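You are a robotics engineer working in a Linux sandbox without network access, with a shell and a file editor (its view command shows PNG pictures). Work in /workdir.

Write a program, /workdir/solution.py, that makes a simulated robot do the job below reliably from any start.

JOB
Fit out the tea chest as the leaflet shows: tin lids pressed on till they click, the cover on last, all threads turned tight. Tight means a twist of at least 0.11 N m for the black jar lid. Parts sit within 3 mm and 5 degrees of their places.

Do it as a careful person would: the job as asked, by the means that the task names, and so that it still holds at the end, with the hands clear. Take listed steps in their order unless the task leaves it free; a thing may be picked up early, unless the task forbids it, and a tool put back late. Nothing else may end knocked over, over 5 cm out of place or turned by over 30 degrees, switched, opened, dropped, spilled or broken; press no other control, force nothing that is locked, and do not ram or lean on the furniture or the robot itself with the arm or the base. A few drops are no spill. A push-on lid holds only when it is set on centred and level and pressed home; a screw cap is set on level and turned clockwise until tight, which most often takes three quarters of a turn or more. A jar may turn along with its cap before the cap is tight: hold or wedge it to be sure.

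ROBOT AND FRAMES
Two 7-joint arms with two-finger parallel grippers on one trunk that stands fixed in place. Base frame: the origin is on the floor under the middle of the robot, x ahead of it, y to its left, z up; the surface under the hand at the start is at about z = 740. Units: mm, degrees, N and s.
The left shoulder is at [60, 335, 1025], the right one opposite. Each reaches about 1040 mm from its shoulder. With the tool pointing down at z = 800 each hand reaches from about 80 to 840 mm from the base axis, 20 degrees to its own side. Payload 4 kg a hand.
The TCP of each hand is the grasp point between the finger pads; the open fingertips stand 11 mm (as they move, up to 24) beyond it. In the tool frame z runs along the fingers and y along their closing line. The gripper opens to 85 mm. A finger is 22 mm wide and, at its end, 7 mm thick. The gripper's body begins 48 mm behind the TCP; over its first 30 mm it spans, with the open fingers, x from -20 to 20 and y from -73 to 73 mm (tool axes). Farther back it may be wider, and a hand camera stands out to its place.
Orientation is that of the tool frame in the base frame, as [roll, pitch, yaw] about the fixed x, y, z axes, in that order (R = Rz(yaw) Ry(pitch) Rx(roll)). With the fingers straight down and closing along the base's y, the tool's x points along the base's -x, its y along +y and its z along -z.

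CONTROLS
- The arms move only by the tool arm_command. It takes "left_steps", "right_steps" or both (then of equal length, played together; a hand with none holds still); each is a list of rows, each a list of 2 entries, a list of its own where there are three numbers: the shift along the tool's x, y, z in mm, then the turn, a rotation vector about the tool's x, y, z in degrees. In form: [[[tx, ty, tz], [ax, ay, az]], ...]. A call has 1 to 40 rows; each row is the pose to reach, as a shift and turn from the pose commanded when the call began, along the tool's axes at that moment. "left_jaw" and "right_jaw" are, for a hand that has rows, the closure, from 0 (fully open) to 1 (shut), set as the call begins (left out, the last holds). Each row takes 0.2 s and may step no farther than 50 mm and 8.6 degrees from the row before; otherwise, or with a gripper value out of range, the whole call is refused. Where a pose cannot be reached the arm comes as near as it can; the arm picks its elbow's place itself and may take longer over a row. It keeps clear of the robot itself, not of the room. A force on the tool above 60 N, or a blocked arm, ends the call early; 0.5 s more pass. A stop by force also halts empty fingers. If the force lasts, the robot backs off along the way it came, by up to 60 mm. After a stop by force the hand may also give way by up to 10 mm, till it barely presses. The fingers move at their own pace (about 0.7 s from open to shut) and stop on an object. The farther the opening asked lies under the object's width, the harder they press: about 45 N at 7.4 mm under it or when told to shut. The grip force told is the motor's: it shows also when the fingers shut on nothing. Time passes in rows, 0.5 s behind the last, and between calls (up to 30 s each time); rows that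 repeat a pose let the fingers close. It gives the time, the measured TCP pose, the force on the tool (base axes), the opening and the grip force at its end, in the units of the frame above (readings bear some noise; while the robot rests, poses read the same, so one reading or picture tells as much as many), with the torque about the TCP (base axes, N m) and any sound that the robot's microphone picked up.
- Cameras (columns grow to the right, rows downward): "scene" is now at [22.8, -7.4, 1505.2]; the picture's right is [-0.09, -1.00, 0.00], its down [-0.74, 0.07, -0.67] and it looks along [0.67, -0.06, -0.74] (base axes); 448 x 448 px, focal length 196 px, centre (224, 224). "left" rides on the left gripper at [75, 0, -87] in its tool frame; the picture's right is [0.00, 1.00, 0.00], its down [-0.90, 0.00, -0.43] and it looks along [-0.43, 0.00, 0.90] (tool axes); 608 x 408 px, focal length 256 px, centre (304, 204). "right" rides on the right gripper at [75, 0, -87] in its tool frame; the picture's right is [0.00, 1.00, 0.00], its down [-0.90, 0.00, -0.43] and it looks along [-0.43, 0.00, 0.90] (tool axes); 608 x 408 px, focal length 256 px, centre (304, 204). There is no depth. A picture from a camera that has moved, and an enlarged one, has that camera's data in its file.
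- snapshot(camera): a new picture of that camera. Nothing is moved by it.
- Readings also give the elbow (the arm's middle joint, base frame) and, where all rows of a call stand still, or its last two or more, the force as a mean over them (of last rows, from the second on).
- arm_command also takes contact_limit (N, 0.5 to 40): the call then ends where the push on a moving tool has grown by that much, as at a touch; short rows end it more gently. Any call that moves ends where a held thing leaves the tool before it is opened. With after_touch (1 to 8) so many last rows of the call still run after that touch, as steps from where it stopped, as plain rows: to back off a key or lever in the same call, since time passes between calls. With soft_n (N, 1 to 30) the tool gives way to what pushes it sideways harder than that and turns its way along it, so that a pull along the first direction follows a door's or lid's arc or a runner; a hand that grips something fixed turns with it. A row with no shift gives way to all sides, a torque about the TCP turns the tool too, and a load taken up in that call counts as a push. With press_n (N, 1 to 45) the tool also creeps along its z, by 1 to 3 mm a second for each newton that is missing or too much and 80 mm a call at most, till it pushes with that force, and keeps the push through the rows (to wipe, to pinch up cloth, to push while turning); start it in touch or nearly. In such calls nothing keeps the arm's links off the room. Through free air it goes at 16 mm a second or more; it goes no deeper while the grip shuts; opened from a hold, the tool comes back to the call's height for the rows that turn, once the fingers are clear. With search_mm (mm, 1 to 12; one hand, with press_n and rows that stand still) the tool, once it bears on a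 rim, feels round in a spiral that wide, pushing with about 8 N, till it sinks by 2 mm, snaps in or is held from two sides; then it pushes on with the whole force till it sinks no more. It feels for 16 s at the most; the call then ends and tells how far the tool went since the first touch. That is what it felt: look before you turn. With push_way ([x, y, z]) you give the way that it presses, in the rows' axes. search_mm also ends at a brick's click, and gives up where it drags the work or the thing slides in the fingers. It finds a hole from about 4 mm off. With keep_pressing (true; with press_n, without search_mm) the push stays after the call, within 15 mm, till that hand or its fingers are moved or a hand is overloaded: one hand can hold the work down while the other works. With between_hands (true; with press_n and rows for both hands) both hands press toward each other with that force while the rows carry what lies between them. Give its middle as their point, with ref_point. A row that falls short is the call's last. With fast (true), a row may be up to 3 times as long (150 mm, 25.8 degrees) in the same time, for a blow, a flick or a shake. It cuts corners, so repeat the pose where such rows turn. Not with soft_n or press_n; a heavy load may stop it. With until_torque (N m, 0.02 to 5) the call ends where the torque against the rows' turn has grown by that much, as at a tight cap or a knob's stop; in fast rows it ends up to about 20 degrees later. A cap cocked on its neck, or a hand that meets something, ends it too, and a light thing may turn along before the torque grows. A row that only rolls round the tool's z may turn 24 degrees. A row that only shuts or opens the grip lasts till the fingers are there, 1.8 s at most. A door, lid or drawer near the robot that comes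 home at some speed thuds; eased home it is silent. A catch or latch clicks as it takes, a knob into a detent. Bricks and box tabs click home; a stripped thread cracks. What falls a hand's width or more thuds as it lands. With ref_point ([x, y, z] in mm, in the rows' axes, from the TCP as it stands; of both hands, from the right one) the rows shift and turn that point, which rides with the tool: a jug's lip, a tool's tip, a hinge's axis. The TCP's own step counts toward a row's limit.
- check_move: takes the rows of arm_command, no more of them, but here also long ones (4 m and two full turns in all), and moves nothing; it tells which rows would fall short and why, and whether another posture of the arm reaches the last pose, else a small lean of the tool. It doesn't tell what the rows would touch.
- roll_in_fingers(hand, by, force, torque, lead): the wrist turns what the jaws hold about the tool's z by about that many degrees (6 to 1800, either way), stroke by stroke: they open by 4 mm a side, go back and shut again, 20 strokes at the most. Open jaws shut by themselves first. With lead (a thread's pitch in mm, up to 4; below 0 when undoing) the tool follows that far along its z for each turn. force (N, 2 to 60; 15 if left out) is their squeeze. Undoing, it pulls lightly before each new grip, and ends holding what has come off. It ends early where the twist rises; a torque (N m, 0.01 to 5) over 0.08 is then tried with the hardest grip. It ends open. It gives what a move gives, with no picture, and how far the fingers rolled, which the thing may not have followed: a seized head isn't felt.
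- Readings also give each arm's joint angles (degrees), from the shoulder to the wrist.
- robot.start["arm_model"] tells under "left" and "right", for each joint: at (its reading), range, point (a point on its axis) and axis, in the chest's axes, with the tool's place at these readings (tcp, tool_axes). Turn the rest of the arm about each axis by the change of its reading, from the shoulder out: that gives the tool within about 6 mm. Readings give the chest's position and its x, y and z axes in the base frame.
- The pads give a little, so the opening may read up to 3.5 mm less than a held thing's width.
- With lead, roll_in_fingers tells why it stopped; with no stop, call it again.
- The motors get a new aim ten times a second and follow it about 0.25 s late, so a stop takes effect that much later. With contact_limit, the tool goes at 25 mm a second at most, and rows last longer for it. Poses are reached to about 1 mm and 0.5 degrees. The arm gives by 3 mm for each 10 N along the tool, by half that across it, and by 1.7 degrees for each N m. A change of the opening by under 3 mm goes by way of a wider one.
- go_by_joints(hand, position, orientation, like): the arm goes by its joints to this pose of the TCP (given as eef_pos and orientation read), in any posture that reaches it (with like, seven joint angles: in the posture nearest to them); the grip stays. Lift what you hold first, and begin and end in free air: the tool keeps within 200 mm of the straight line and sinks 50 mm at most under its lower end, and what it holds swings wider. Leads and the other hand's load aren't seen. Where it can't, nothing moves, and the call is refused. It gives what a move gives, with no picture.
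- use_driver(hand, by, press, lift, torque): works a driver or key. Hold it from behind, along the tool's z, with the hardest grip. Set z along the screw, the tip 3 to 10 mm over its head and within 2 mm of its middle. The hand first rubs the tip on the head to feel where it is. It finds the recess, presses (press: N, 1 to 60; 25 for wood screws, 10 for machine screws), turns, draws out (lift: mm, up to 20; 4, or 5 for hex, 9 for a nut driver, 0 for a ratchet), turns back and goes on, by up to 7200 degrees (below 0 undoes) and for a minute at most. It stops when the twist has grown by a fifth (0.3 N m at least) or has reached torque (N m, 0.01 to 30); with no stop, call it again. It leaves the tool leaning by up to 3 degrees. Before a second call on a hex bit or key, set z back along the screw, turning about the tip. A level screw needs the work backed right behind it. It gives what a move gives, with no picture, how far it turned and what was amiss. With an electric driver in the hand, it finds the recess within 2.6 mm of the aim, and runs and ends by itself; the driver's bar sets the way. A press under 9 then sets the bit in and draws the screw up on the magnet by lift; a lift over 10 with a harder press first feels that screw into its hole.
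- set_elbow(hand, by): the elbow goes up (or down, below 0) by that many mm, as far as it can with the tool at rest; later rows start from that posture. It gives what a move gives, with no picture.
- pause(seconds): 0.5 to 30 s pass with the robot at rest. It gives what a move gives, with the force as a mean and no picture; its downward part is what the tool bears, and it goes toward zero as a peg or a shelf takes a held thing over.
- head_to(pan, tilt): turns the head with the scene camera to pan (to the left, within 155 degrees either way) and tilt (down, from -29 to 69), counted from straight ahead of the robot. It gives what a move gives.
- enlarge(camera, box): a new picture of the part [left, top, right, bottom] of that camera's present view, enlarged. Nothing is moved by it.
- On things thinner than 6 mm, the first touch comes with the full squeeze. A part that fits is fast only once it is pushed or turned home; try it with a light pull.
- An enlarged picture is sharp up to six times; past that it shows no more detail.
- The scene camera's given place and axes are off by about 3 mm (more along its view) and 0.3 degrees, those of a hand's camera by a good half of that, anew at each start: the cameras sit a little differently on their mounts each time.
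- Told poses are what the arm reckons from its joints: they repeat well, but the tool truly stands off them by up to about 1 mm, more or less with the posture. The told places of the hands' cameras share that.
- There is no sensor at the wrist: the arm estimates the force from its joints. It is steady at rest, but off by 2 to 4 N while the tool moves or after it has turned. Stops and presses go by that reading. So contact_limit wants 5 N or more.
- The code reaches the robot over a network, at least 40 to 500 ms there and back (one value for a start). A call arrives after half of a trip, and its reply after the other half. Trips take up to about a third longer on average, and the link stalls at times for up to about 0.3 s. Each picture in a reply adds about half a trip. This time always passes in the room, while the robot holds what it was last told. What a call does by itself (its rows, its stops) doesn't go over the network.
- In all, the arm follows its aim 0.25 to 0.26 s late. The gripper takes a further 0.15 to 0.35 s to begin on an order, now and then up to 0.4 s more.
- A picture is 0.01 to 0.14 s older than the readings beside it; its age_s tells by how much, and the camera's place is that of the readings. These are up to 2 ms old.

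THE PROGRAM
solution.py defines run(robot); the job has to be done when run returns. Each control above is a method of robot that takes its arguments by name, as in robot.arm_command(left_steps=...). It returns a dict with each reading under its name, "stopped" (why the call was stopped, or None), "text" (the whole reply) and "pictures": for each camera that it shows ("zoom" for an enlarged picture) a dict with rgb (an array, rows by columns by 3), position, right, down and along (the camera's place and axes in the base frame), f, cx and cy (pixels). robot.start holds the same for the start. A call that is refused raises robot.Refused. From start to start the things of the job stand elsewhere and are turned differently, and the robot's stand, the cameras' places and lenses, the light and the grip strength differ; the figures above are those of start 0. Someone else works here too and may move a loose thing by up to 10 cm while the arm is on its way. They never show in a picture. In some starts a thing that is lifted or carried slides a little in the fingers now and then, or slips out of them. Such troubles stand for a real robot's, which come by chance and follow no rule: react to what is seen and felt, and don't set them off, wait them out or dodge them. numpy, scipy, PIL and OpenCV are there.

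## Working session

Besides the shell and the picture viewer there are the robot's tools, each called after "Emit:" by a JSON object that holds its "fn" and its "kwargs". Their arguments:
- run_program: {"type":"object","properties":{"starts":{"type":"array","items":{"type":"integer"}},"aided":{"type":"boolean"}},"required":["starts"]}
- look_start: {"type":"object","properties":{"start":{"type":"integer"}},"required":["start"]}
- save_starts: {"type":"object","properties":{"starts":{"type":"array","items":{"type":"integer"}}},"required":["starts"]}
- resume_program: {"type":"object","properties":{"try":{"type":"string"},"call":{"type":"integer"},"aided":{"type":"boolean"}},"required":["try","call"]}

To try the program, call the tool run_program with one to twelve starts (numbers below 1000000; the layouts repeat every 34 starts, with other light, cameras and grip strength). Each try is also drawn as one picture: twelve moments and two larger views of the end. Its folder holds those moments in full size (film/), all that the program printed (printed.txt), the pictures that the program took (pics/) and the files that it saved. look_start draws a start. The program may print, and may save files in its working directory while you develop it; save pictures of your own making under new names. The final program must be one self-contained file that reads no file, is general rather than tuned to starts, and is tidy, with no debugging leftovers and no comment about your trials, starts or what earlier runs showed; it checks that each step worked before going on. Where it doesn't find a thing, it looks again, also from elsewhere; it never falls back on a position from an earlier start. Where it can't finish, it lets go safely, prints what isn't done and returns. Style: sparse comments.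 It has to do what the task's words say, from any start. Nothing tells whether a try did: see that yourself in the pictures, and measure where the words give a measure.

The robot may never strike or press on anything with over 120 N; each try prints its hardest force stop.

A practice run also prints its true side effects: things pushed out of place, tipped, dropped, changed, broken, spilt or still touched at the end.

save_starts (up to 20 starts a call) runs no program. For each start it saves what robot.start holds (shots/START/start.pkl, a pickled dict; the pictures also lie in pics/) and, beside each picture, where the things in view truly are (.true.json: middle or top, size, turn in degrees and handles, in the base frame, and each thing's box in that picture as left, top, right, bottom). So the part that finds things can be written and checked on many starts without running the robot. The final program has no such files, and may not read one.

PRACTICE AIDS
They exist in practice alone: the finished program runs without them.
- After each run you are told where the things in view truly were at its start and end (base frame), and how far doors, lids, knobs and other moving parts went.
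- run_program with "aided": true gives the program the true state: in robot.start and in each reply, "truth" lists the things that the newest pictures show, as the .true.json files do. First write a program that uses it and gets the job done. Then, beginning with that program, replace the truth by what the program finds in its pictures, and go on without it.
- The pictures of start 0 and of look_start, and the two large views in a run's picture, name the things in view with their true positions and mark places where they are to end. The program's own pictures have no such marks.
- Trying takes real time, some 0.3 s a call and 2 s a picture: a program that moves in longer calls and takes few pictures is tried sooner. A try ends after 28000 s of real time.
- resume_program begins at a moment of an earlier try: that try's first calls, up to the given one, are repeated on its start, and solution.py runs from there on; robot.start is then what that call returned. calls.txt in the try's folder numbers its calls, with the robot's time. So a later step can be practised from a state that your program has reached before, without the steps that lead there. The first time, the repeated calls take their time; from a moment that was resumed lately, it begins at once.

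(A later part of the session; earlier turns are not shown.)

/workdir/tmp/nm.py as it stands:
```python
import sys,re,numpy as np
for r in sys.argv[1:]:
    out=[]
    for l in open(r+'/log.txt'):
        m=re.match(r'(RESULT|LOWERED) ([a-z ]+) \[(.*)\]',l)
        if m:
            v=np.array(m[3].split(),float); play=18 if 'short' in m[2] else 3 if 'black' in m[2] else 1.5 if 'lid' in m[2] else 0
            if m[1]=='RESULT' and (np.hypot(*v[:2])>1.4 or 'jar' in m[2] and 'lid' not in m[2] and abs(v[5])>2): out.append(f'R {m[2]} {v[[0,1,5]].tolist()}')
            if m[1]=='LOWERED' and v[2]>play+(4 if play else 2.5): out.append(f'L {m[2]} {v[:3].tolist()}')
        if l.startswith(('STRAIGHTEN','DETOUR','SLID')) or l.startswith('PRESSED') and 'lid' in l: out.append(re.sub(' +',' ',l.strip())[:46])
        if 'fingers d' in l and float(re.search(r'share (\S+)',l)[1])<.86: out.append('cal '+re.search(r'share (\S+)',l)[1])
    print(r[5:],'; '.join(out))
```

Emit:
{"fn": "run_program", "kwargs": {"starts": [55,56,57,58,59,60,88,105], "aided": true}}

```text
start 55: the program ran to its end; ended at 986 s after 510 calls; force stops 0; side effects: none; picture: runs/042_start55/film.png
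truly, at the start (base frame, mm): tea chest middle [515.0, 137.0, 764.0], turned 39.0 degrees; long divider middle [700.0, 360.0, 767.0], turned -100.0 degrees; short divider middle [658.0, 367.0, 767.0], turned -100.0 degrees; short divider middle [617.0, 374.0, 767.0], turned -100.0 degrees; green tea tin middle [777.0, -77.0, 770.0], turned 86.0 degrees; red tea tin middle [402.0, -288.0, 770.0], turned 29.0 degrees; blue tea tin middle [479.0, -87.0, 770.0], turned -47.0 degrees; yellow tea tin middle [696.0, 131.0, 770.0], turned 39.0 degrees; honey jar middle [806.0, 64.0, 770.0], turned -116.0 degrees; drip cup middle [452.0, 517.0, 765.0], turned 178.0 degrees; strainer basket middle [726.0, 526.0, 762.0], turned 50.0 degrees; chest cover middle [877.0, 319.0, 774.0], turned -136.0 degrees; green tin lid middle [713.0, -258.0, 747.0], turned 38.0 degrees; red tin lid middle [572.0, -121.0, 747.0], turned -151.0 degrees; blue tin lid middle [782.0, -373.0, 747.0], turned -90.0 degrees; yellow tin lid middle [668.0, -124.0, 747.0], turned -151.0 degrees
truly, at the end (base frame, mm): tea chest middle [515.0, 137.0, 764.0], turned 39.0 degrees; long divider middle [515.0, 137.0, 769.0], turned -141.0 degrees; short divider middle [491.0, 118.0, 769.0], turned -51.0 degrees; short divider middle [540.0, 157.0, 769.0], turned -51.0 degrees; green tea tin middle [448.0, 122.0, 780.0], turned 38.0 degrees; red tea tin middle [496.0, 161.0, 780.0], turned 39.0 degrees; blue tea tin middle [545.0, 200.0, 780.0], turned 39.0 degrees; yellow tea tin middle [488.0, 74.0, 780.0], turned 39.0 degrees; honey jar middle [535.0, 113.0, 780.0], turned 38.0 degrees; drip cup middle [583.0, 152.0, 775.0], turned 97.0 degrees; strainer basket middle [583.0, 152.0, 790.0], turned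 59.0 degrees; chest cover middle [516.0, 137.0, 814.0], turned -141.0 degrees; green tin lid middle [448.0, 122.0, 808.0], turned 132.0 degrees; red tin lid middle [496.0, 161.0, 808.0], turned -156.0 degrees; blue tin lid middle [545.0, 200.0, 808.0], turned -85.0 degrees; yellow tin lid middle [488.0, 74.0, 808.0], turned -153.0 degrees
Trouble with the blue lid: the blue lid was not found.
Trouble with the green lid: the right arm did not get through (stopped in row 11 (right hand): the held thing left the tool; the commanded pose is now the measured one).
Trouble with the cover: the left arm did not get through (stopped in row 8 (left hand): the held thing left the tool; the commanded pose is now the measured one).

start 56: the program ran to its end; ended at 719 s after 426 calls; force stops 0; side effects: none; picture: runs/042_start56/film.png
truly, at the start (base frame, mm): tea chest middle [476.0, 59.0, 764.0], turned 156.0 degrees; long divider middle [655.0, 268.0, 767.0], turned -90.0 degrees; short divider middle [613.0, 269.0, 767.0], turned -90.0 degrees; short divider middle [571.0, 269.0, 767.0], turned -90.0 degrees; green tea tin middle [565.0, -271.0, 770.0], turned -98.0 degrees; red tea tin middle [396.0, -378.0, 770.0], turned -24.0 degrees; blue tea tin middle [614.0, -108.0, 770.0], turned 48.0 degrees; yellow tea tin middle [856.0, -453.0, 770.0], turned 131.0 degrees; honey jar middle [637.0, -387.0, 770.0], turned 178.0 degrees; drip cup middle [727.0, 423.0, 765.0], turned 10.0 degrees; strainer basket middle [390.0, 302.0, 762.0], turned 103.0 degrees; chest cover middle [829.0, 176.0, 774.0], turned 142.0 degrees; green tin lid middle [426.0, -202.0, 747.0], turned -39.0 degrees; red tin lid middle [515.0, -388.0, 747.0], turned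 -91.0 degrees; blue tin lid middle [717.0, -210.0, 747.0], turned 60.0 degrees; yellow tin lid middle [665.0, -507.0, 747.0], turned -60.0 degrees
truly, at the end (base frame, mm): tea chest middle [476.0, 59.0, 764.0], turned 155.0 degrees; long divider middle [476.0, 58.0, 769.0], turned -25.0 degrees; short divider middle [447.0, 72.0, 769.0], turned -115.0 degrees; short divider middle [504.0, 45.0, 769.0], turned -116.0 degrees; green tea tin middle [519.0, 4.0, 780.0], turned 155.0 degrees; red tea tin middle [463.0, 30.0, 780.0], turned 156.0 degrees; blue tea tin middle [406.0, 57.0, 780.0], turned 155.0 degrees; yellow tea tin middle [546.0, 60.0, 780.0], turned 154.0 degrees; honey jar middle [491.0, 86.0, 780.0], turned 154.0 degrees; drip cup middle [433.0, 112.0, 775.0], turned 15.0 degrees; strainer basket middle [433.0, 113.0, 790.0], turned 62.0 degrees; chest cover middle [476.0, 58.0, 814.0], turned 155.0 degrees; green tin lid middle [519.0, 4.0, 808.0], turned -35.0 degrees; red tin lid middle [463.0, 30.0, 808.0], turned -85.0 degrees; blue tin lid middle [406.0, 57.0, 808.0], turned 80.0 degrees; yellow tin lid middle [546.0, 60.0, 808.0], turned -56.0 degrees

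start 57: the program ran to its end; ended at 713 s after 426 calls; force stops 0; side effects: none; picture: runs/042_start57/film.png
truly, at the start (base frame, mm): tea chest middle [616.0, -4.0, 764.0], turned -90.0 degrees; long divider middle [650.0, 242.0, 767.0], turned -98.0 degrees; short divider middle [608.0, 248.0, 767.0], turned -98.0 degrees; short divider middle [566.0, 253.0, 767.0], turned -98.0 degrees; green tea tin middle [651.0, -551.0, 770.0], turned -124.0 degrees; red tea tin middle [395.0, -65.0, 770.0], turned -115.0 degrees; blue tea tin middle [743.0, -70.0, 770.0], turned -152.0 degrees; yellow tea tin middle [445.0, 50.0, 770.0], turned 69.0 degrees; honey jar middle [729.0, -288.0, 770.0], turned -173.0 degrees; drip cup middle [646.0, 427.0, 765.0], turned 64.0 degrees; strainer basket middle [463.0, 388.0, 762.0], turned 56.0 degrees; chest cover middle [812.0, 215.0, 774.0], turned 116.0 degrees; green tin lid middle [728.0, -168.0, 747.0], turned -121.0 degrees; red tin lid middle [384.0, -189.0, 747.0], turned 7.0 degrees; blue tin lid middle [614.0, -296.0, 747.0], turned 27.0 degrees; yellow tin lid middle [428.0, -406.0, 747.0], turned -60.0 degrees
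truly, at the end (base frame, mm): tea chest middle [616.0, -4.0, 764.0], turned -90.0 degrees; long divider middle [616.0, -4.0, 769.0], turned -90.0 degrees; short divider middle [616.0, 27.0, 769.0], turned 0.0 degrees; short divider middle [616.0, -36.0, 769.0], turned 180.0 degrees; green tea tin middle [648.0, 57.0, 780.0], turned -90.0 degrees; red tea tin middle [648.0, -4.0, 780.0], turned -91.0 degrees; blue tea tin middle [647.0, -68.0, 780.0], turned -90.0 degrees; yellow tea tin middle [586.0, 58.0, 780.0], turned -90.0 degrees; honey jar middle [585.0, -4.0, 780.0], turned -91.0 degrees; drip cup middle [585.0, -65.0, 775.0], turned 94.0 degrees; strainer basket middle [584.0, -66.0, 790.0], turned 11.0 degrees; chest cover middle [616.0, -4.0, 814.0], turned 89.0 degrees; green tin lid middle [648.0, 57.0, 808.0], turned -151.0 degrees; red tin lid middle [648.0, -4.0, 808.0], turned 7.0 degrees; blue tin lid middle [647.0, -68.0, 808.0], turned 27.0 degrees; yellow tin lid middle [586.0, 58.0, 808.0], turned -60.0 degrees

start 58: the program ran to its end; ended at 710 s after 417 calls; force stops 0; side effects: none; picture: runs/042_start58/film.png
truly, at the start (base frame, mm): tea chest middle [558.0, -41.0, 764.0], turned 70.0 degrees; long divider middle [697.0, 220.0, 767.0], turned -92.0 degrees; short divider middle [655.0, 221.0, 767.0], turned -92.0 degrees; short divider middle [613.0, 223.0, 767.0], turned -92.0 degrees; green tea tin middle [660.0, -284.0, 770.0], turned -90.0 degrees; red tea tin middle [776.0, -158.0, 770.0], turned 76.0 degrees; blue tea tin middle [494.0, -339.0, 770.0], turned -171.0 degrees; yellow tea tin middle [726.0, -544.0, 770.0], turned 32.0 degrees; honey jar middle [785.0, -252.0, 770.0], turned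 -59.0 degrees; drip cup middle [518.0, 198.0, 765.0], turned -4.0 degrees; strainer basket middle [655.0, 445.0, 762.0], turned 117.0 degrees; chest cover middle [843.0, 182.0, 774.0], turned 65.0 degrees; green tin lid middle [764.0, -377.0, 747.0], turned -119.0 degrees; red tin lid middle [674.0, -358.0, 747.0], turned 118.0 degrees; blue tin lid middle [644.0, -503.0, 747.0], turned -12.0 degrees; yellow tin lid middle [539.0, -215.0, 747.0], turned -153.0 degrees
truly, at the end (base frame, mm): tea chest middle [558.0, -41.0, 764.0], turned 70.0 degrees; long divider middle [558.0, -41.0, 769.0], turned -110.0 degrees; short divider middle [569.0, -12.0, 769.0], turned -20.0 degrees; short divider middle [547.0, -71.0, 769.0], turned -20.0 degrees; green tea tin middle [507.0, -89.0, 780.0], turned 70.0 degrees; red tea tin middle [529.0, -31.0, 780.0], turned 69.0 degrees; blue tea tin middle [551.0, 27.0, 780.0], turned 69.0 degrees; yellow tea tin middle [564.0, -111.0, 780.0], turned 69.0 degrees; honey jar middle [587.0, -52.0, 780.0], turned 69.0 degrees; drip cup middle [609.0, 6.0, 775.0], turned 35.0 degrees; strainer basket middle [610.0, 7.0, 790.0], turned 97.0 degrees; chest cover middle [559.0, -41.0, 814.0], turned 69.0 degrees; green tin lid middle [507.0, -89.0, 808.0], turned -94.0 degrees; red tin lid middle [529.0, -31.0, 808.0], turned 112.0 degrees; blue tin lid middle [551.0, 27.0, 808.0], turned -17.0 degrees; yellow tin lid middle [564.0, -111.0, 808.0], turned -128.0 degrees

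start 59: the program ran to its end; ended at 651 s after 404 calls; force stops 0; side effects: none; picture: runs/042_start59/film.png
truly, at the start (base frame, mm): tea chest middle [585.0, 32.0, 764.0], turned -168.0 degrees; long divider middle [682.0, 231.0, 767.0], turned -116.0 degrees; short divider middle [644.0, 249.0, 767.0], turned -116.0 degrees; short divider middle [607.0, 268.0, 767.0], turned -116.0 degrees; green tea tin middle [654.0, -299.0, 770.0], turned 3.0 degrees; red tea tin middle [571.0, -242.0, 770.0], turned -93.0 degrees; blue tea tin middle [396.0, -316.0, 770.0], turned 80.0 degrees; yellow tea tin middle [573.0, -133.0, 770.0], turned 83.0 degrees; honey jar middle [698.0, -147.0, 770.0], turned 101.0 degrees; drip cup middle [772.0, 431.0, 765.0], turned 171.0 degrees; strainer basket middle [529.0, 409.0, 762.0], turned -8.0 degrees; chest cover middle [833.0, 195.0, 774.0], turned 87.0 degrees; green tin lid middle [475.0, -431.0, 747.0], turned 145.0 degrees; red tin lid middle [771.0, -519.0, 747.0], turned 123.0 degrees; blue tin lid middle [732.0, -419.0, 747.0], turned 161.0 degrees; yellow tin lid middle [754.0, -319.0, 747.0], turned 64.0 degrees
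truly, at the end (base frame, mm): tea chest middle [584.0, 33.0, 764.0], turned -169.0 degrees; long divider middle [584.0, 33.0, 769.0], turned -169.0 degrees; short divider middle [615.0, 39.0, 769.0], turned -79.0 degrees; short divider middle [553.0, 27.0, 769.0], turned -79.0 degrees; green tea tin middle [651.0, 15.0, 780.0], turned -168.0 degrees; blue tea tin middle [528.0, -9.0, 780.0], turned -170.0 degrees; yellow tea tin middle [639.0, 76.0, 780.0], turned -168.0 degrees; honey jar middle [578.0, 64.0, 780.0], turned -170.0 degrees; drip cup middle [517.0, 52.0, 775.0], turned -177.0 degrees; strainer basket middle [517.0, 52.0, 790.0], turned -12.0 degrees; chest cover middle [584.0, 33.0, 814.0], turned 11.0 degrees; green tin lid middle [651.0, 15.0, 808.0], turned 140.0 degrees; red tin lid middle [590.0, 3.0, 808.0], turned 180.0 degrees; blue tin lid middle [528.0, -9.0, 808.0], turned 157.0 degrees; yellow tin lid middle [639.0, 76.0, 808.0], turned 119.0 degrees; black jar lid middle [578.0, 64.0, 808.0], turned -109.0 degrees

start 60: the program ran to its end; ended at 914 s after 459 calls; force stops 0; side effects: none; picture: runs/042_start60/film.png
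truly, at the start (base frame, mm): tea chest middle [605.0, 2.0, 764.0], turned -88.0 degrees; long divider middle [567.0, 278.0, 767.0], turned -101.0 degrees; short divider middle [525.0, 286.0, 767.0], turned -101.0 degrees; short divider middle [484.0, 294.0, 767.0], turned -101.0 degrees; green tea tin middle [653.0, -179.0, 770.0], turned 22.0 degrees; red tea tin middle [507.0, -250.0, 770.0], turned -90.0 degrees; blue tea tin middle [362.0, -305.0, 770.0], turned 31.0 degrees; yellow tea tin middle [459.0, -167.0, 770.0], turned -134.0 degrees; honey jar middle [745.0, -37.0, 770.0], turned -25.0 degrees; drip cup middle [740.0, 440.0, 765.0], turned -70.0 degrees; strainer basket middle [656.0, 436.0, 762.0], turned -9.0 degrees; chest cover middle [834.0, 168.0, 774.0], turned 29.0 degrees; green tin lid middle [505.0, -335.0, 747.0], turned 148.0 degrees; red tin lid middle [632.0, -370.0, 747.0], turned -105.0 degrees; blue tin lid middle [622.0, -287.0, 747.0], turned 115.0 degrees; yellow tin lid middle [447.0, -495.0, 747.0], turned 62.0 degrees
truly, at the end (base frame, mm): tea chest middle [605.0, 2.0, 764.0], turned -88.0 degrees; long divider middle [606.0, 2.0, 769.0], turned -88.0 degrees; short divider middle [604.0, 33.0, 769.0], turned 2.0 degrees; short divider middle [606.0, -30.0, 769.0], turned -178.0 degrees; green tea tin middle [634.0, 65.0, 780.0], turned -88.0 degrees; red tea tin middle [636.0, 3.0, 780.0], turned -88.0 degrees; blue tea tin middle [638.0, -60.0, 780.0], turned -88.0 degrees; yellow tea tin middle [572.0, 63.0, 780.0], turned -88.0 degrees; honey jar middle [575.0, 1.0, 780.0], turned -89.0 degrees; drip cup middle [576.0, -61.0, 775.0], turned -23.0 degrees; strainer basket middle [576.0, -61.0, 790.0], turned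 -7.0 degrees; chest cover middle [606.0, 2.0, 814.0], turned 92.0 degrees; green tin lid middle [634.0, 65.0, 808.0], turned 149.0 degrees; red tin lid middle [636.0, 3.0, 808.0], turned -103.0 degrees; blue tin lid middle [638.0, -60.0, 808.0], turned 117.0 degrees; yellow tin lid middle [572.0, 63.0, 808.0], turned 64.0 degrees
Trouble with the strainer: the left arm did not get through (stopped in row 8 (left hand): the held thing left the tool; the commanded pose is now the measured one).
Trouble with the strainer: the strainer is not in the fingers.

start 88: the program ran to its end; ended at 879 s after 408 calls; force stops 0; side effects: none; picture: runs/042_start88/film.png
truly, at the start (base frame, mm): tea chest middle [472.0, 54.0, 764.0], turned -143.0 degrees; long divider middle [615.0, 302.0, 767.0], turned -75.0 degrees; short divider middle [574.0, 291.0, 767.0], turned -75.0 degrees; short divider middle [534.0, 280.0, 767.0], turned -75.0 degrees; green tea tin middle [449.0, -398.0, 770.0], turned 159.0 degrees; red tea tin middle [470.0, -188.0, 770.0], turned 17.0 degrees; blue tea tin middle [755.0, -449.0, 770.0], turned -48.0 degrees; yellow tea tin middle [552.0, -450.0, 770.0], turned 45.0 degrees; honey jar middle [744.0, -237.0, 770.0], turned 177.0 degrees; drip cup middle [741.0, 369.0, 765.0], turned 83.0 degrees; strainer basket middle [450.0, 349.0, 762.0], turned 90.0 degrees; chest cover middle [838.0, 171.0, 774.0], turned 170.0 degrees; green tin lid middle [663.0, -120.0, 747.0], turned -115.0 degrees; red tin lid middle [646.0, -534.0, 747.0], turned 119.0 degrees; blue tin lid middle [562.0, -331.0, 747.0], turned 62.0 degrees; yellow tin lid middle [653.0, -378.0, 747.0], turned -169.0 degrees
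truly, at the end (base frame, mm): tea chest middle [472.0, 54.0, 764.0], turned -143.0 degrees; long divider middle [472.0, 53.0, 769.0], turned -143.0 degrees; short divider middle [448.0, 35.0, 769.0], turned -53.0 degrees; short divider middle [498.0, 72.0, 769.0], turned -54.0 degrees; green tea tin middle [540.0, 67.0, 780.0], turned -144.0 degrees; red tea tin middle [490.0, 28.0, 780.0], turned -143.0 degrees; blue tea tin middle [441.0, -8.0, 780.0], turned -144.0 degrees; yellow tea tin middle [504.0, 115.0, 780.0], turned -142.0 degrees; honey jar middle [454.0, 78.0, 780.0], turned -143.0 degrees; drip cup middle [405.0, 41.0, 775.0], turned 89.0 degrees; strainer basket middle [404.0, 41.0, 790.0], turned 37.0 degrees; chest cover middle [473.0, 53.0, 814.0], turned -144.0 degrees; green tin lid middle [540.0, 67.0, 808.0], turned -108.0 degrees; red tin lid middle [490.0, 28.0, 808.0], turned 127.0 degrees; blue tin lid middle [441.0, -8.0, 808.0], turned 69.0 degrees; yellow tin lid middle [504.0, 115.0, 808.0], turned 152.0 degrees

start 105: the program ran to its end; ended at 767 s after 466 calls; force stops 0; side effects: none; picture: runs/042_start105/film.png
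truly, at the start (base frame, mm): tea chest middle [696.0, 61.0, 764.0], turned -93.0 degrees; long divider middle [727.0, 276.0, 767.0], turned -102.0 degrees; short divider middle [686.0, 285.0, 767.0], turned -102.0 degrees; short divider middle [645.0, 294.0, 767.0], turned -102.0 degrees; green tea tin middle [834.0, 22.0, 770.0], turned 46.0 degrees; red tea tin middle [559.0, 42.0, 770.0], turned -12.0 degrees; blue tea tin middle [852.0, -99.0, 770.0], turned -54.0 degrees; yellow tea tin middle [631.0, -166.0, 770.0], turned -127.0 degrees; honey jar middle [525.0, -133.0, 770.0], turned 10.0 degrees; drip cup middle [622.0, 495.0, 765.0], turned 83.0 degrees; strainer basket middle [731.0, 430.0, 762.0], turned -125.0 degrees; chest cover middle [910.0, 382.0, 774.0], turned 143.0 degrees; green tin lid middle [527.0, -238.0, 747.0], turned 55.0 degrees; red tin lid middle [731.0, -400.0, 747.0], turned -131.0 degrees; blue tin lid middle [530.0, -339.0, 747.0], turned 94.0 degrees; yellow tin lid middle [746.0, -501.0, 747.0], turned 69.0 degrees
truly, at the end (base frame, mm): tea chest middle [695.0, 61.0, 764.0], turned -93.0 degrees; long divider middle [696.0, 61.0, 769.0], turned -93.0 degrees; short divider middle [694.0, 30.0, 769.0], turned 177.0 degrees; short divider middle [698.0, 93.0, 769.0], turned -4.0 degrees; green tea tin middle [730.0, 121.0, 780.0], turned -94.0 degrees; blue tea tin middle [723.0, -2.0, 780.0], turned -93.0 degrees; yellow tea tin middle [668.0, 126.0, 780.0], turned -93.0 degrees; honey jar middle [665.0, 63.0, 780.0], turned -94.0 degrees; drip cup middle [661.0, 2.0, 775.0], turned 80.0 degrees; strainer basket middle [660.0, 1.0, 790.0], turned -143.0 degrees; chest cover middle [696.0, 62.0, 814.0], turned 86.0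 degrees; green tin lid middle [730.0, 121.0, 808.0], turned 66.0 degrees; red tin lid middle [726.0, 61.0, 808.0], turned -135.0 degrees; blue tin lid middle [723.0, -2.0, 808.0], turned 76.0 degrees; yellow tin lid middle [668.0, 126.0, 808.0], turned -175.0 degrees; black jar lid middle [665.0, 63.0, 808.0], turned -28.0 degrees
Trouble with the yellow tin: the right arm did not get through (stopped in row 8 (right hand): the held thing left the tool; the commanded pose is now the measured one).
```

```bash
cd /workdir; python3 tmp/nm.py runs/042*
```

```text
042_start105 DETOUR green tin inf 32.8 [500. 18.]; SLID green tin [ 0.5 -0. -1.3 0. 0.1 0. ]; SLID blue lid [-1.2 0. -5.5 0. -1.3 -0. ]; PRESSED blue lid -0.9
042_start55 SLID long divider [-0.3 -0.1 2.2 -0. -0.9 0. ]; SLID yellow lid [-0.3 0. -5.1 0. 0.5 0. ]; SLID yellow lid [ 0.3 -0.1 -0.7 0. 1.7 -0. ]; PRESSED yellow lid 0.7; SLID green lid [-0. -0.1 1.5 0. -0.6 0. ]
042_start56 SLID black jar lid [ 2.6 0.1 -2.5 -0. -0.1 -0.; R black jar lid [-1.8, -0.3, -154.4]; R black jar lid [-1.8, -0.3, -154.4]; DETOUR yellow tin inf 36.5 [392. -90.]
042_start57 SLID left short divider [-0.2 -0. 2.7 -0.1 -1.; SLID left short divider [ 0.5 0. 0.8 0. 1.6 -0; SLID right short divider [-0. -0. 1.9 -0. -1. ; R drip cup [-0.3, -1.8, 120.1]; STRAIGHTEN drip cup; L yellow tin [-0.3, -0.1, 3.6]; SLID yellow tin [ 0. -0. 3.6 -0.1 0.1 -0. ]; SLID cover [-3. 0.1 0.2 -0.2 1.9 1.2]
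042_start58 SLID long divider [-0.2 -0. -0.4 -0. 1.9 0.2]; SLID left short divider [-0.3 0.1 1.9 0. -0.5 ; R red tin [-2.0, 0.7, -0.0]; STRAIGHTEN red tin; SLID cover [-2.3 -0.4 3.5 0.4 1.4 -1.5]
042_start59 SLID yellow tin [ 0.9 0.1 -0.7 -0.1 -0.6 -0. ]
042_start60 SLID yellow tin [ 0.2 -0. 2.5 0.1 0. -0. ]
042_start88 R green tin [1.1, -1.1, -0.0]
```

```bash
cd /workdir && cat final.sh build.sh && ./final.sh && wc -l solution.py && ls runs | tail -20
```

```text
#!/bin/sh
cd /workdir; cat src/*.py | python3 -c "
import sys,re
s=sys.stdin.read().replace('def note(*words):\n    pass\n\n\n','')
print(re.sub(r'(?m)^ +(note|checkpoint)\(.*\n','',s).rstrip())" > solution.py; python3 -m py_compile solution.py && wc -l solution.py; awk 'length>120{print FILENAME": "FNR": "length}' solution.py; python3 -m pyflakes solution.py 2>/dev/null
#!/bin/sh
cd /workdir; cat src/*.py > core.py; cat core.py "$@" > solution.py; python3 -m py_compile solution.py && wc -l core.py
1944 solution.py
```

Emit:
{"fn": "run_program", "kwargs": {"starts": [27,28,29,30,31,32,33]}}

```text
start 27: the program ran to its end; ended at 900 s after 420 calls; force stops 0; side effects: none; picture: runs/043_start27/film.png
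truly, at the start (base frame, mm): tea chest middle [486.0, -47.0, 764.0], turned 74.0 degrees; long divider middle [605.0, 202.0, 767.0], turned -67.0 degrees; short divider middle [566.0, 186.0, 767.0], turned -67.0 degrees; short divider middle [527.0, 170.0, 767.0], turned -67.0 degrees; green tea tin middle [641.0, -484.0, 770.0], turned -150.0 degrees; red tea tin middle [371.0, -376.0, 770.0], turned 138.0 degrees; blue tea tin middle [486.0, -311.0, 770.0], turned -35.0 degrees; yellow tea tin middle [652.0, -611.0, 770.0], turned -4.0 degrees; honey jar middle [706.0, -196.0, 770.0], turned 68.0 degrees; drip cup middle [515.0, 349.0, 765.0], turned 20.0 degrees; strainer basket middle [731.0, 206.0, 762.0], turned -73.0 degrees; chest cover middle [836.0, 46.0, 774.0], turned 152.0 degrees; green tin lid middle [750.0, -357.0, 747.0], turned 104.0 degrees; red tin lid middle [581.0, -387.0, 747.0], turned -21.0 degrees; blue tin lid middle [750.0, -614.0, 747.0], turned -150.0 degrees; yellow tin lid middle [601.0, -226.0, 747.0], turned 116.0 degrees
truly, at the end (base frame, mm): tea chest middle [485.0, -46.0, 764.0], turned 73.0 degrees; long divider middle [485.0, -46.0, 769.0], turned -107.0 degrees; short divider middle [495.0, -16.0, 769.0], turned -17.0 degrees; short divider middle [476.0, -76.0, 769.0], turned -17.0 degrees; green tea tin middle [437.0, -96.0, 780.0], turned 73.0 degrees; red tea tin middle [456.0, -37.0, 780.0], turned 73.0 degrees; blue tea tin middle [474.0, 22.0, 780.0], turned 73.0 degrees; yellow tea tin middle [497.0, -115.0, 780.0], turned 74.0 degrees; honey jar middle [514.0, -56.0, 780.0], turned 72.0 degrees; drip cup middle [533.0, 4.0, 775.0], turned 34.0 degrees; strainer basket middle [533.0, 5.0, 790.0], turned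 -120.0 degrees; chest cover middle [486.0, -46.0, 814.0], turned 73.0 degrees; green tin lid middle [437.0, -96.0, 808.0], turned 102.0 degrees; red tin lid middle [456.0, -37.0, 808.0], turned -23.0 degrees; blue tin lid middle [474.0, 22.0, 808.0], turned -167.0 degrees; yellow tin lid middle [497.0, -115.0, 808.0], turned 113.0 degrees

start 28: the program ran to its end; ended at 650 s after 401 calls; force stops 0; side effects: none; picture: runs/043_start28/film.png
truly, at the start (base frame, mm): tea chest middle [540.0, -7.0, 764.0], turned -4.0 degrees; long divider middle [705.0, 181.0, 767.0], turned -70.0 degrees; short divider middle [665.0, 167.0, 767.0], turned -70.0 degrees; short divider middle [626.0, 153.0, 767.0], turned -70.0 degrees; green tea tin middle [605.0, -537.0, 770.0], turned -91.0 degrees; red tea tin middle [552.0, -158.0, 770.0], turned -75.0 degrees; blue tea tin middle [785.0, -422.0, 770.0], turned 149.0 degrees; yellow tea tin middle [685.0, -604.0, 770.0], turned 105.0 degrees; honey jar middle [698.0, -459.0, 770.0], turned -130.0 degrees; drip cup middle [471.0, 126.0, 765.0], turned -148.0 degrees; strainer basket middle [683.0, 351.0, 762.0], turned 120.0 degrees; chest cover middle [900.0, 135.0, 774.0], turned -85.0 degrees; green tin lid middle [763.0, -250.0, 747.0], turned -24.0 degrees; red tin lid middle [495.0, -450.0, 747.0], turned 53.0 degrees; blue tin lid middle [482.0, -300.0, 747.0], turned 152.0 degrees; yellow tin lid middle [799.0, -603.0, 747.0], turned 146.0 degrees
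truly, at the end (base frame, mm): tea chest middle [540.0, -7.0, 764.0], turned -4.0 degrees; long divider middle [540.0, -7.0, 769.0], turned -4.0 degrees; short divider middle [572.0, -10.0, 769.0], turned -94.0 degrees; short divider middle [509.0, -5.0, 769.0], turned -95.0 degrees; green tea tin middle [482.0, 28.0, 780.0], turned -4.0 degrees; red tea tin middle [542.0, 23.0, 780.0], turned -4.0 degrees; blue tea tin middle [605.0, 18.0, 780.0], turned -5.0 degrees; yellow tea tin middle [475.0, -34.0, 780.0], turned -4.0 degrees; honey jar middle [538.0, -39.0, 780.0], turned -4.0 degrees; drip cup middle [599.0, -44.0, 775.0], turned -152.0 degrees; strainer basket middle [600.0, -44.0, 790.0], turned 131.0 degrees; chest cover middle [540.0, -7.0, 814.0], turned 175.0 degrees; green tin lid middle [482.0, 28.0, 808.0], turned 17.0 degrees; red tin lid middle [542.0, 23.0, 808.0], turned 50.0 degrees; blue tin lid middle [605.0, 18.0, 808.0], turned 147.0 degrees; yellow tin lid middle [475.0, -34.0, 808.0], turned 127.0 degrees

start 29: the program ran to its end; ended at 871 s after 508 calls; force stops 0; side effects: none; picture: runs/043_start29/film.png
truly, at the start (base frame, mm): tea chest middle [587.0, -13.0, 764.0], turned 88.0 degrees; long divider middle [611.0, 259.0, 767.0], turned -86.0 degrees; short divider middle [569.0, 256.0, 767.0], turned -86.0 degrees; short divider middle [527.0, 253.0, 767.0], turned -86.0 degrees; green tea tin middle [753.0, 28.0, 770.0], turned -162.0 degrees; red tea tin middle [425.0, 9.0, 770.0], turned -169.0 degrees; blue tea tin middle [688.0, -277.0, 770.0], turned -138.0 degrees; yellow tea tin middle [417.0, -351.0, 770.0], turned 19.0 degrees; honey jar middle [539.0, -294.0, 770.0], turned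 -9.0 degrees; drip cup middle [745.0, 376.0, 765.0], turned -9.0 degrees; strainer basket middle [652.0, 417.0, 762.0], turned 113.0 degrees; chest cover middle [819.0, 205.0, 774.0], turned 97.0 degrees; red tin lid middle [644.0, -453.0, 747.0], turned -30.0 degrees; blue tin lid middle [561.0, -549.0, 747.0], turned 119.0 degrees; yellow tin lid middle [602.0, -220.0, 747.0], turned -83.0 degrees; black jar lid middle [470.0, -196.0, 747.0], turned 0.0 degrees
truly, at the end (base frame, mm): tea chest middle [587.0, -13.0, 764.0], turned 88.0 degrees; long divider middle [587.0, -13.0, 769.0], turned -92.0 degrees; short divider middle [586.0, -45.0, 769.0], turned -2.0 degrees; short divider middle [588.0, 18.0, 769.0], turned -2.0 degrees; green tea tin middle [554.0, -74.0, 780.0], turned 87.0 degrees; red tea tin middle [557.0, -13.0, 780.0], turned 88.0 degrees; blue tea tin middle [560.0, 51.0, 780.0], turned 87.0 degrees; yellow tea tin middle [617.0, -75.0, 780.0], turned 89.0 degrees; honey jar middle [619.0, -14.0, 780.0], turned 88.0 degrees; drip cup middle [621.0, 48.0, 775.0], turned 19.0 degrees; strainer basket middle [621.0, 48.0, 790.0], turned 111.0 degrees; chest cover middle [588.0, -13.0, 814.0], turned 88.0 degrees; green tin lid middle [554.0, -74.0, 808.0], turned -68.0 degrees; red tin lid middle [557.0, -13.0, 808.0], turned -32.0 degrees; blue tin lid middle [560.0, 51.0, 808.0], turned 118.0 degrees; yellow tin lid middle [617.0, -75.0, 808.0], turned -40.0 degrees
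Trouble with the yellow tin: the right arm did not get through (stopped in row 11 (right hand): the held thing left the tool; the commanded pose is now the measured one).
Trouble with the yellow tin: the yellow tin was not found.
Trouble with the blue tin: the blue tin was not found.

start 30: the program ran to its end; ended at 757 s after 414 calls; force stops 0; side effects: none; picture: runs/043_start30/film.png
truly, at the start (base frame, mm): tea chest middle [542.0, 155.0, 764.0], turned 175.0 degrees; long divider middle [650.0, 347.0, 767.0], turned -78.0 degrees; short divider middle [609.0, 338.0, 767.0], turned -78.0 degrees; short divider middle [568.0, 329.0, 767.0], turned -78.0 degrees; green tea tin middle [596.0, 16.0, 770.0], turned -4.0 degrees; red tea tin middle [716.0, 72.0, 770.0], turned 151.0 degrees; blue tea tin middle [677.0, -220.0, 770.0], turned -42.0 degrees; yellow tea tin middle [412.0, -32.0, 770.0], turned 35.0 degrees; honey jar middle [719.0, -22.0, 770.0], turned 22.0 degrees; drip cup middle [411.0, 331.0, 765.0], turned 133.0 degrees; strainer basket middle [699.0, 536.0, 762.0], turned -138.0 degrees; chest cover middle [842.0, 332.0, 774.0], turned 34.0 degrees; green tin lid middle [747.0, -364.0, 747.0], turned -169.0 degrees; red tin lid middle [370.0, -175.0, 747.0], turned 25.0 degrees; blue tin lid middle [503.0, -1.0, 747.0], turned 61.0 degrees; yellow tin lid middle [592.0, -181.0, 747.0], turned 9.0 degrees
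truly, at the end (base frame, mm): tea chest middle [542.0, 155.0, 764.0], turned 174.0 degrees; long divider middle [542.0, 155.0, 769.0], turned -6.0 degrees; short divider middle [511.0, 158.0, 769.0], turned -96.0 degrees; short divider middle [573.0, 152.0, 769.0], turned -97.0 degrees; green tea tin middle [600.0, 118.0, 780.0], turned 174.0 degrees; blue tea tin middle [477.0, 130.0, 780.0], turned 173.0 degrees; yellow tea tin middle [606.0, 180.0, 780.0], turned 174.0 degrees; honey jar middle [545.0, 186.0, 780.0], turned 173.0 degrees; drip cup middle [483.0, 193.0, 775.0], turned 51.0 degrees; strainer basket middle [483.0, 193.0, 790.0], turned -40.0 degrees; chest cover middle [542.0, 154.0, 814.0], turned -6.0 degrees; green tin lid middle [600.0, 118.0, 808.0], turned -146.0 degrees; red tin lid middle [538.0, 124.0, 808.0], turned 20.0 degrees; blue tin lid middle [477.0, 130.0, 808.0], turned 55.0 degrees; yellow tin lid middle [606.0, 180.0, 808.0], turned -87.0 degrees; black jar lid middle [545.0, 186.0, 808.0], turned 0.0 degrees
Trouble with the cover: the cover was not found.

start 31: the program ran to its end; ended at 799 s after 419 calls; force stops 0; side effects: none; picture: runs/043_start31/film.png
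truly, at the start (base frame, mm): tea chest middle [478.0, 12.0, 764.0], turned 175.0 degrees; long divider middle [561.0, 206.0, 767.0], turned -75.0 degrees; short divider middle [521.0, 195.0, 767.0], turned -75.0 degrees; short divider middle [480.0, 184.0, 767.0], turned -75.0 degrees; green tea tin middle [684.0, -157.0, 770.0], turned 130.0 degrees; red tea tin middle [523.0, -140.0, 770.0], turned 59.0 degrees; blue tea tin middle [652.0, -435.0, 770.0], turned 129.0 degrees; yellow tea tin middle [485.0, -223.0, 770.0], turned -105.0 degrees; honey jar middle [735.0, -67.0, 770.0], turned 43.0 degrees; drip cup middle [638.0, 299.0, 765.0], turned -99.0 degrees; strainer basket middle [474.0, 356.0, 762.0], turned 115.0 degrees; chest cover middle [838.0, 131.0, 774.0], turned 152.0 degrees; green tin lid middle [701.0, -256.0, 747.0], turned -145.0 degrees; red tin lid middle [782.0, -571.0, 747.0], turned 81.0 degrees; blue tin lid middle [581.0, -225.0, 747.0], turned 114.0 degrees; yellow tin lid middle [760.0, -453.0, 747.0], turned -11.0 degrees
truly, at the end (base frame, mm): tea chest middle [477.0, 12.0, 764.0], turned 174.0 degrees; long divider middle [477.0, 12.0, 769.0], turned -6.0 degrees; short divider middle [509.0, 9.0, 769.0], turned -96.0 degrees; short divider middle [446.0, 15.0, 769.0], turned -96.0 degrees; green tea tin middle [536.0, -24.0, 780.0], turned 175.0 degrees; red tea tin middle [475.0, -19.0, 780.0], turned 175.0 degrees; blue tea tin middle [413.0, -13.0, 780.0], turned 176.0 degrees; yellow tea tin middle [544.0, 37.0, 780.0], turned 174.0 degrees; honey jar middle [480.0, 43.0, 780.0], turned 174.0 degrees; drip cup middle [419.0, 48.0, 775.0], turned -110.0 degrees; strainer basket middle [419.0, 49.0, 790.0], turned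 70.0 degrees; chest cover middle [478.0, 12.0, 814.0], turned 175.0 degrees; green tin lid middle [536.0, -24.0, 808.0], turned -151.0 degrees; red tin lid middle [475.0, -19.0, 808.0], turned 46.0 degrees; blue tin lid middle [413.0, -13.0, 808.0], turned 122.0 degrees; yellow tin lid middle [544.0, 37.0, 808.0], turned 28.0 degrees
Trouble with the drip cup: the drip cup was not found.

start 32: the program ran to its end; ended at 756 s after 451 calls; force stops 0; side effects: none; picture: runs/043_start32/film.png
truly, at the start (base frame, mm): tea chest middle [603.0, 5.0, 764.0], turned -84.0 degrees; long divider middle [633.0, 244.0, 767.0], turned -72.0 degrees; short divider middle [593.0, 232.0, 767.0], turned -72.0 degrees; short divider middle [553.0, 219.0, 767.0], turned -72.0 degrees; green tea tin middle [504.0, -235.0, 770.0], turned -92.0 degrees; red tea tin middle [373.0, -347.0, 770.0], turned 169.0 degrees; blue tea tin middle [394.0, 24.0, 770.0], turned -56.0 degrees; yellow tea tin middle [591.0, -451.0, 770.0], turned 113.0 degrees; honey jar middle [718.0, -215.0, 770.0], turned -55.0 degrees; drip cup middle [597.0, 441.0, 765.0], turned -143.0 degrees; strainer basket middle [679.0, 516.0, 762.0], turned -4.0 degrees; chest cover middle [799.0, 288.0, 774.0], turned -98.0 degrees; green tin lid middle [738.0, -368.0, 747.0], turned 105.0 degrees; red tin lid middle [450.0, -498.0, 747.0], turned 87.0 degrees; blue tin lid middle [614.0, -207.0, 747.0], turned 0.0 degrees; yellow tin lid middle [733.0, -502.0, 747.0], turned 97.0 degrees
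truly, at the end (base frame, mm): tea chest middle [602.0, 5.0, 764.0], turned -85.0 degrees; long divider middle [603.0, 5.0, 769.0], turned -85.0 degrees; short divider middle [605.0, -27.0, 769.0], turned 5.0 degrees; short divider middle [600.0, 36.0, 769.0], turned 5.0 degrees; green tea tin middle [628.0, 69.0, 780.0], turned -85.0 degrees; blue tea tin middle [639.0, -54.0, 780.0], turned -84.0 degrees; yellow tea tin middle [566.0, 64.0, 780.0], turned -86.0 degrees; honey jar middle [573.0, 1.0, 780.0], turned -87.0 degrees; drip cup middle [577.0, -59.0, 775.0], turned -122.0 degrees; strainer basket middle [577.0, -59.0, 790.0], turned -44.0 degrees; chest cover middle [603.0, 4.0, 814.0], turned -85.0 degrees; green tin lid middle [628.0, 69.0, 808.0], turned 154.0 degrees; red tin lid middle [633.0, 8.0, 808.0], turned 92.0 degrees; blue tin lid middle [639.0, -54.0, 808.0], turned 5.0 degrees; yellow tin lid middle [566.0, 64.0, 808.0], turned 42.0 degrees; black jar lid middle [573.0, 1.0, 808.0], turned 87.0 degrees
Trouble with the blue tin: the right arm did not get through (stopped in row 8 (right hand): the held thing left the tool; the commanded pose is now the measured one).

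start 33: the program ran to its end; ended at 1115 s after 573 calls; force stops 0; side effects: none; picture: runs/043_start33/film.png
truly, at the start (base frame, mm): tea chest middle [667.0, 75.0, 764.0], turned -87.0 degrees; long divider middle [637.0, 303.0, 767.0], turned -69.0 degrees; short divider middle [598.0, 288.0, 767.0], turned -69.0 degrees; short divider middle [559.0, 273.0, 767.0], turned -69.0 degrees; green tea tin middle [828.0, -454.0, 770.0], turned 63.0 degrees; red tea tin middle [453.0, 41.0, 770.0], turned -133.0 degrees; blue tea tin middle [546.0, -414.0, 770.0], turned 74.0 degrees; yellow tea tin middle [627.0, -344.0, 770.0], turned -66.0 degrees; honey jar middle [804.0, 153.0, 770.0], turned 11.0 degrees; drip cup middle [584.0, 459.0, 765.0], turned -94.0 degrees; strainer basket middle [696.0, 485.0, 762.0], turned 161.0 degrees; chest cover middle [844.0, 380.0, 774.0], turned 86.0 degrees; green tin lid middle [614.0, -500.0, 747.0], turned 34.0 degrees; red tin lid middle [566.0, -105.0, 747.0], turned -99.0 degrees; blue tin lid middle [706.0, -104.0, 747.0], turned 159.0 degrees; yellow tin lid middle [611.0, -226.0, 747.0], turned -123.0 degrees
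truly, at the end (base frame, mm): tea chest middle [667.0, 75.0, 764.0], turned -87.0 degrees; long divider middle [667.0, 75.0, 769.0], turned -87.0 degrees; short divider middle [669.0, 44.0, 769.0], turned 3.0 degrees; short divider middle [666.0, 106.0, 769.0], turned 3.0 degrees; green tea tin middle [695.0, 139.0, 780.0], turned -87.0 degrees; blue tea tin middle [700.0, 15.0, 780.0], turned -87.0 degrees; yellow tea tin middle [633.0, 136.0, 780.0], turned -88.0 degrees; honey jar middle [636.0, 74.0, 780.0], turned -87.0 degrees; drip cup middle [639.0, 11.0, 775.0], turned -143.0 degrees; strainer basket middle [638.0, 12.0, 790.0], turned 72.0 degrees; chest cover middle [667.0, 75.0, 814.0], turned 93.0 degrees; green tin lid middle [695.0, 139.0, 808.0], turned 59.0 degrees; red tin lid middle [698.0, 76.0, 808.0], turned -95.0 degrees; blue tin lid middle [700.0, 15.0, 808.0], turned 148.0 degrees; yellow tin lid middle [633.0, 136.0, 808.0], turned 177.0 degrees; black jar lid middle [636.0, 74.0, 808.0], turned -84.0 degrees
Trouble with the drip cup: the left arm did not get through (stopped in row 8 (left hand): the held thing left the tool; the commanded pose is now the measured one).
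Trouble with the strainer: the left arm did not get through (stopped in row 8 (left hand): the held thing left the tool; the commanded pose is now the measured one).
Trouble with the red tin: the red tin was not found.
Trouble with the yellow lid: the right arm did not get through (stopped in row 8 (right hand): the held thing left the tool; the commanded pose is now the measured one).
```

```bash
cd /workdir && ls runs/043_start33 runs/043_start33/film && cp solution.py tmp/final_043.py && cp -r src tmp/src_v4 && cat runs/043_start33/printed.txt
```

```text
runs/043_start33:
calls.txt
film
film.png
pics
printed.txt
solution.py

runs/043_start33/film:
00_0s.png
01_45s.png
02_98s.png
03_143s.png
04_201s.png
05_269s.png
06_422s.png
07_587s.png
08_722s.png
09_846s.png
10_994s.png
11_1115s.png
Trouble with the drip cup: the left arm did not get through (stopped in row 8 (left hand): the held thing left the tool; the commanded pose is now the measured one).
Trouble with the strainer: the left arm did not get through (stopped in row 8 (left hand): the held thing left the tool; the commanded pose is now the measured one).
Trouble with the red tin: the red tin was not found.
Trouble with the yellow lid: the right arm did not get through (stopped in row 8 (right hand): the held thing left the tool; the commanded pose is now the measured one).
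```

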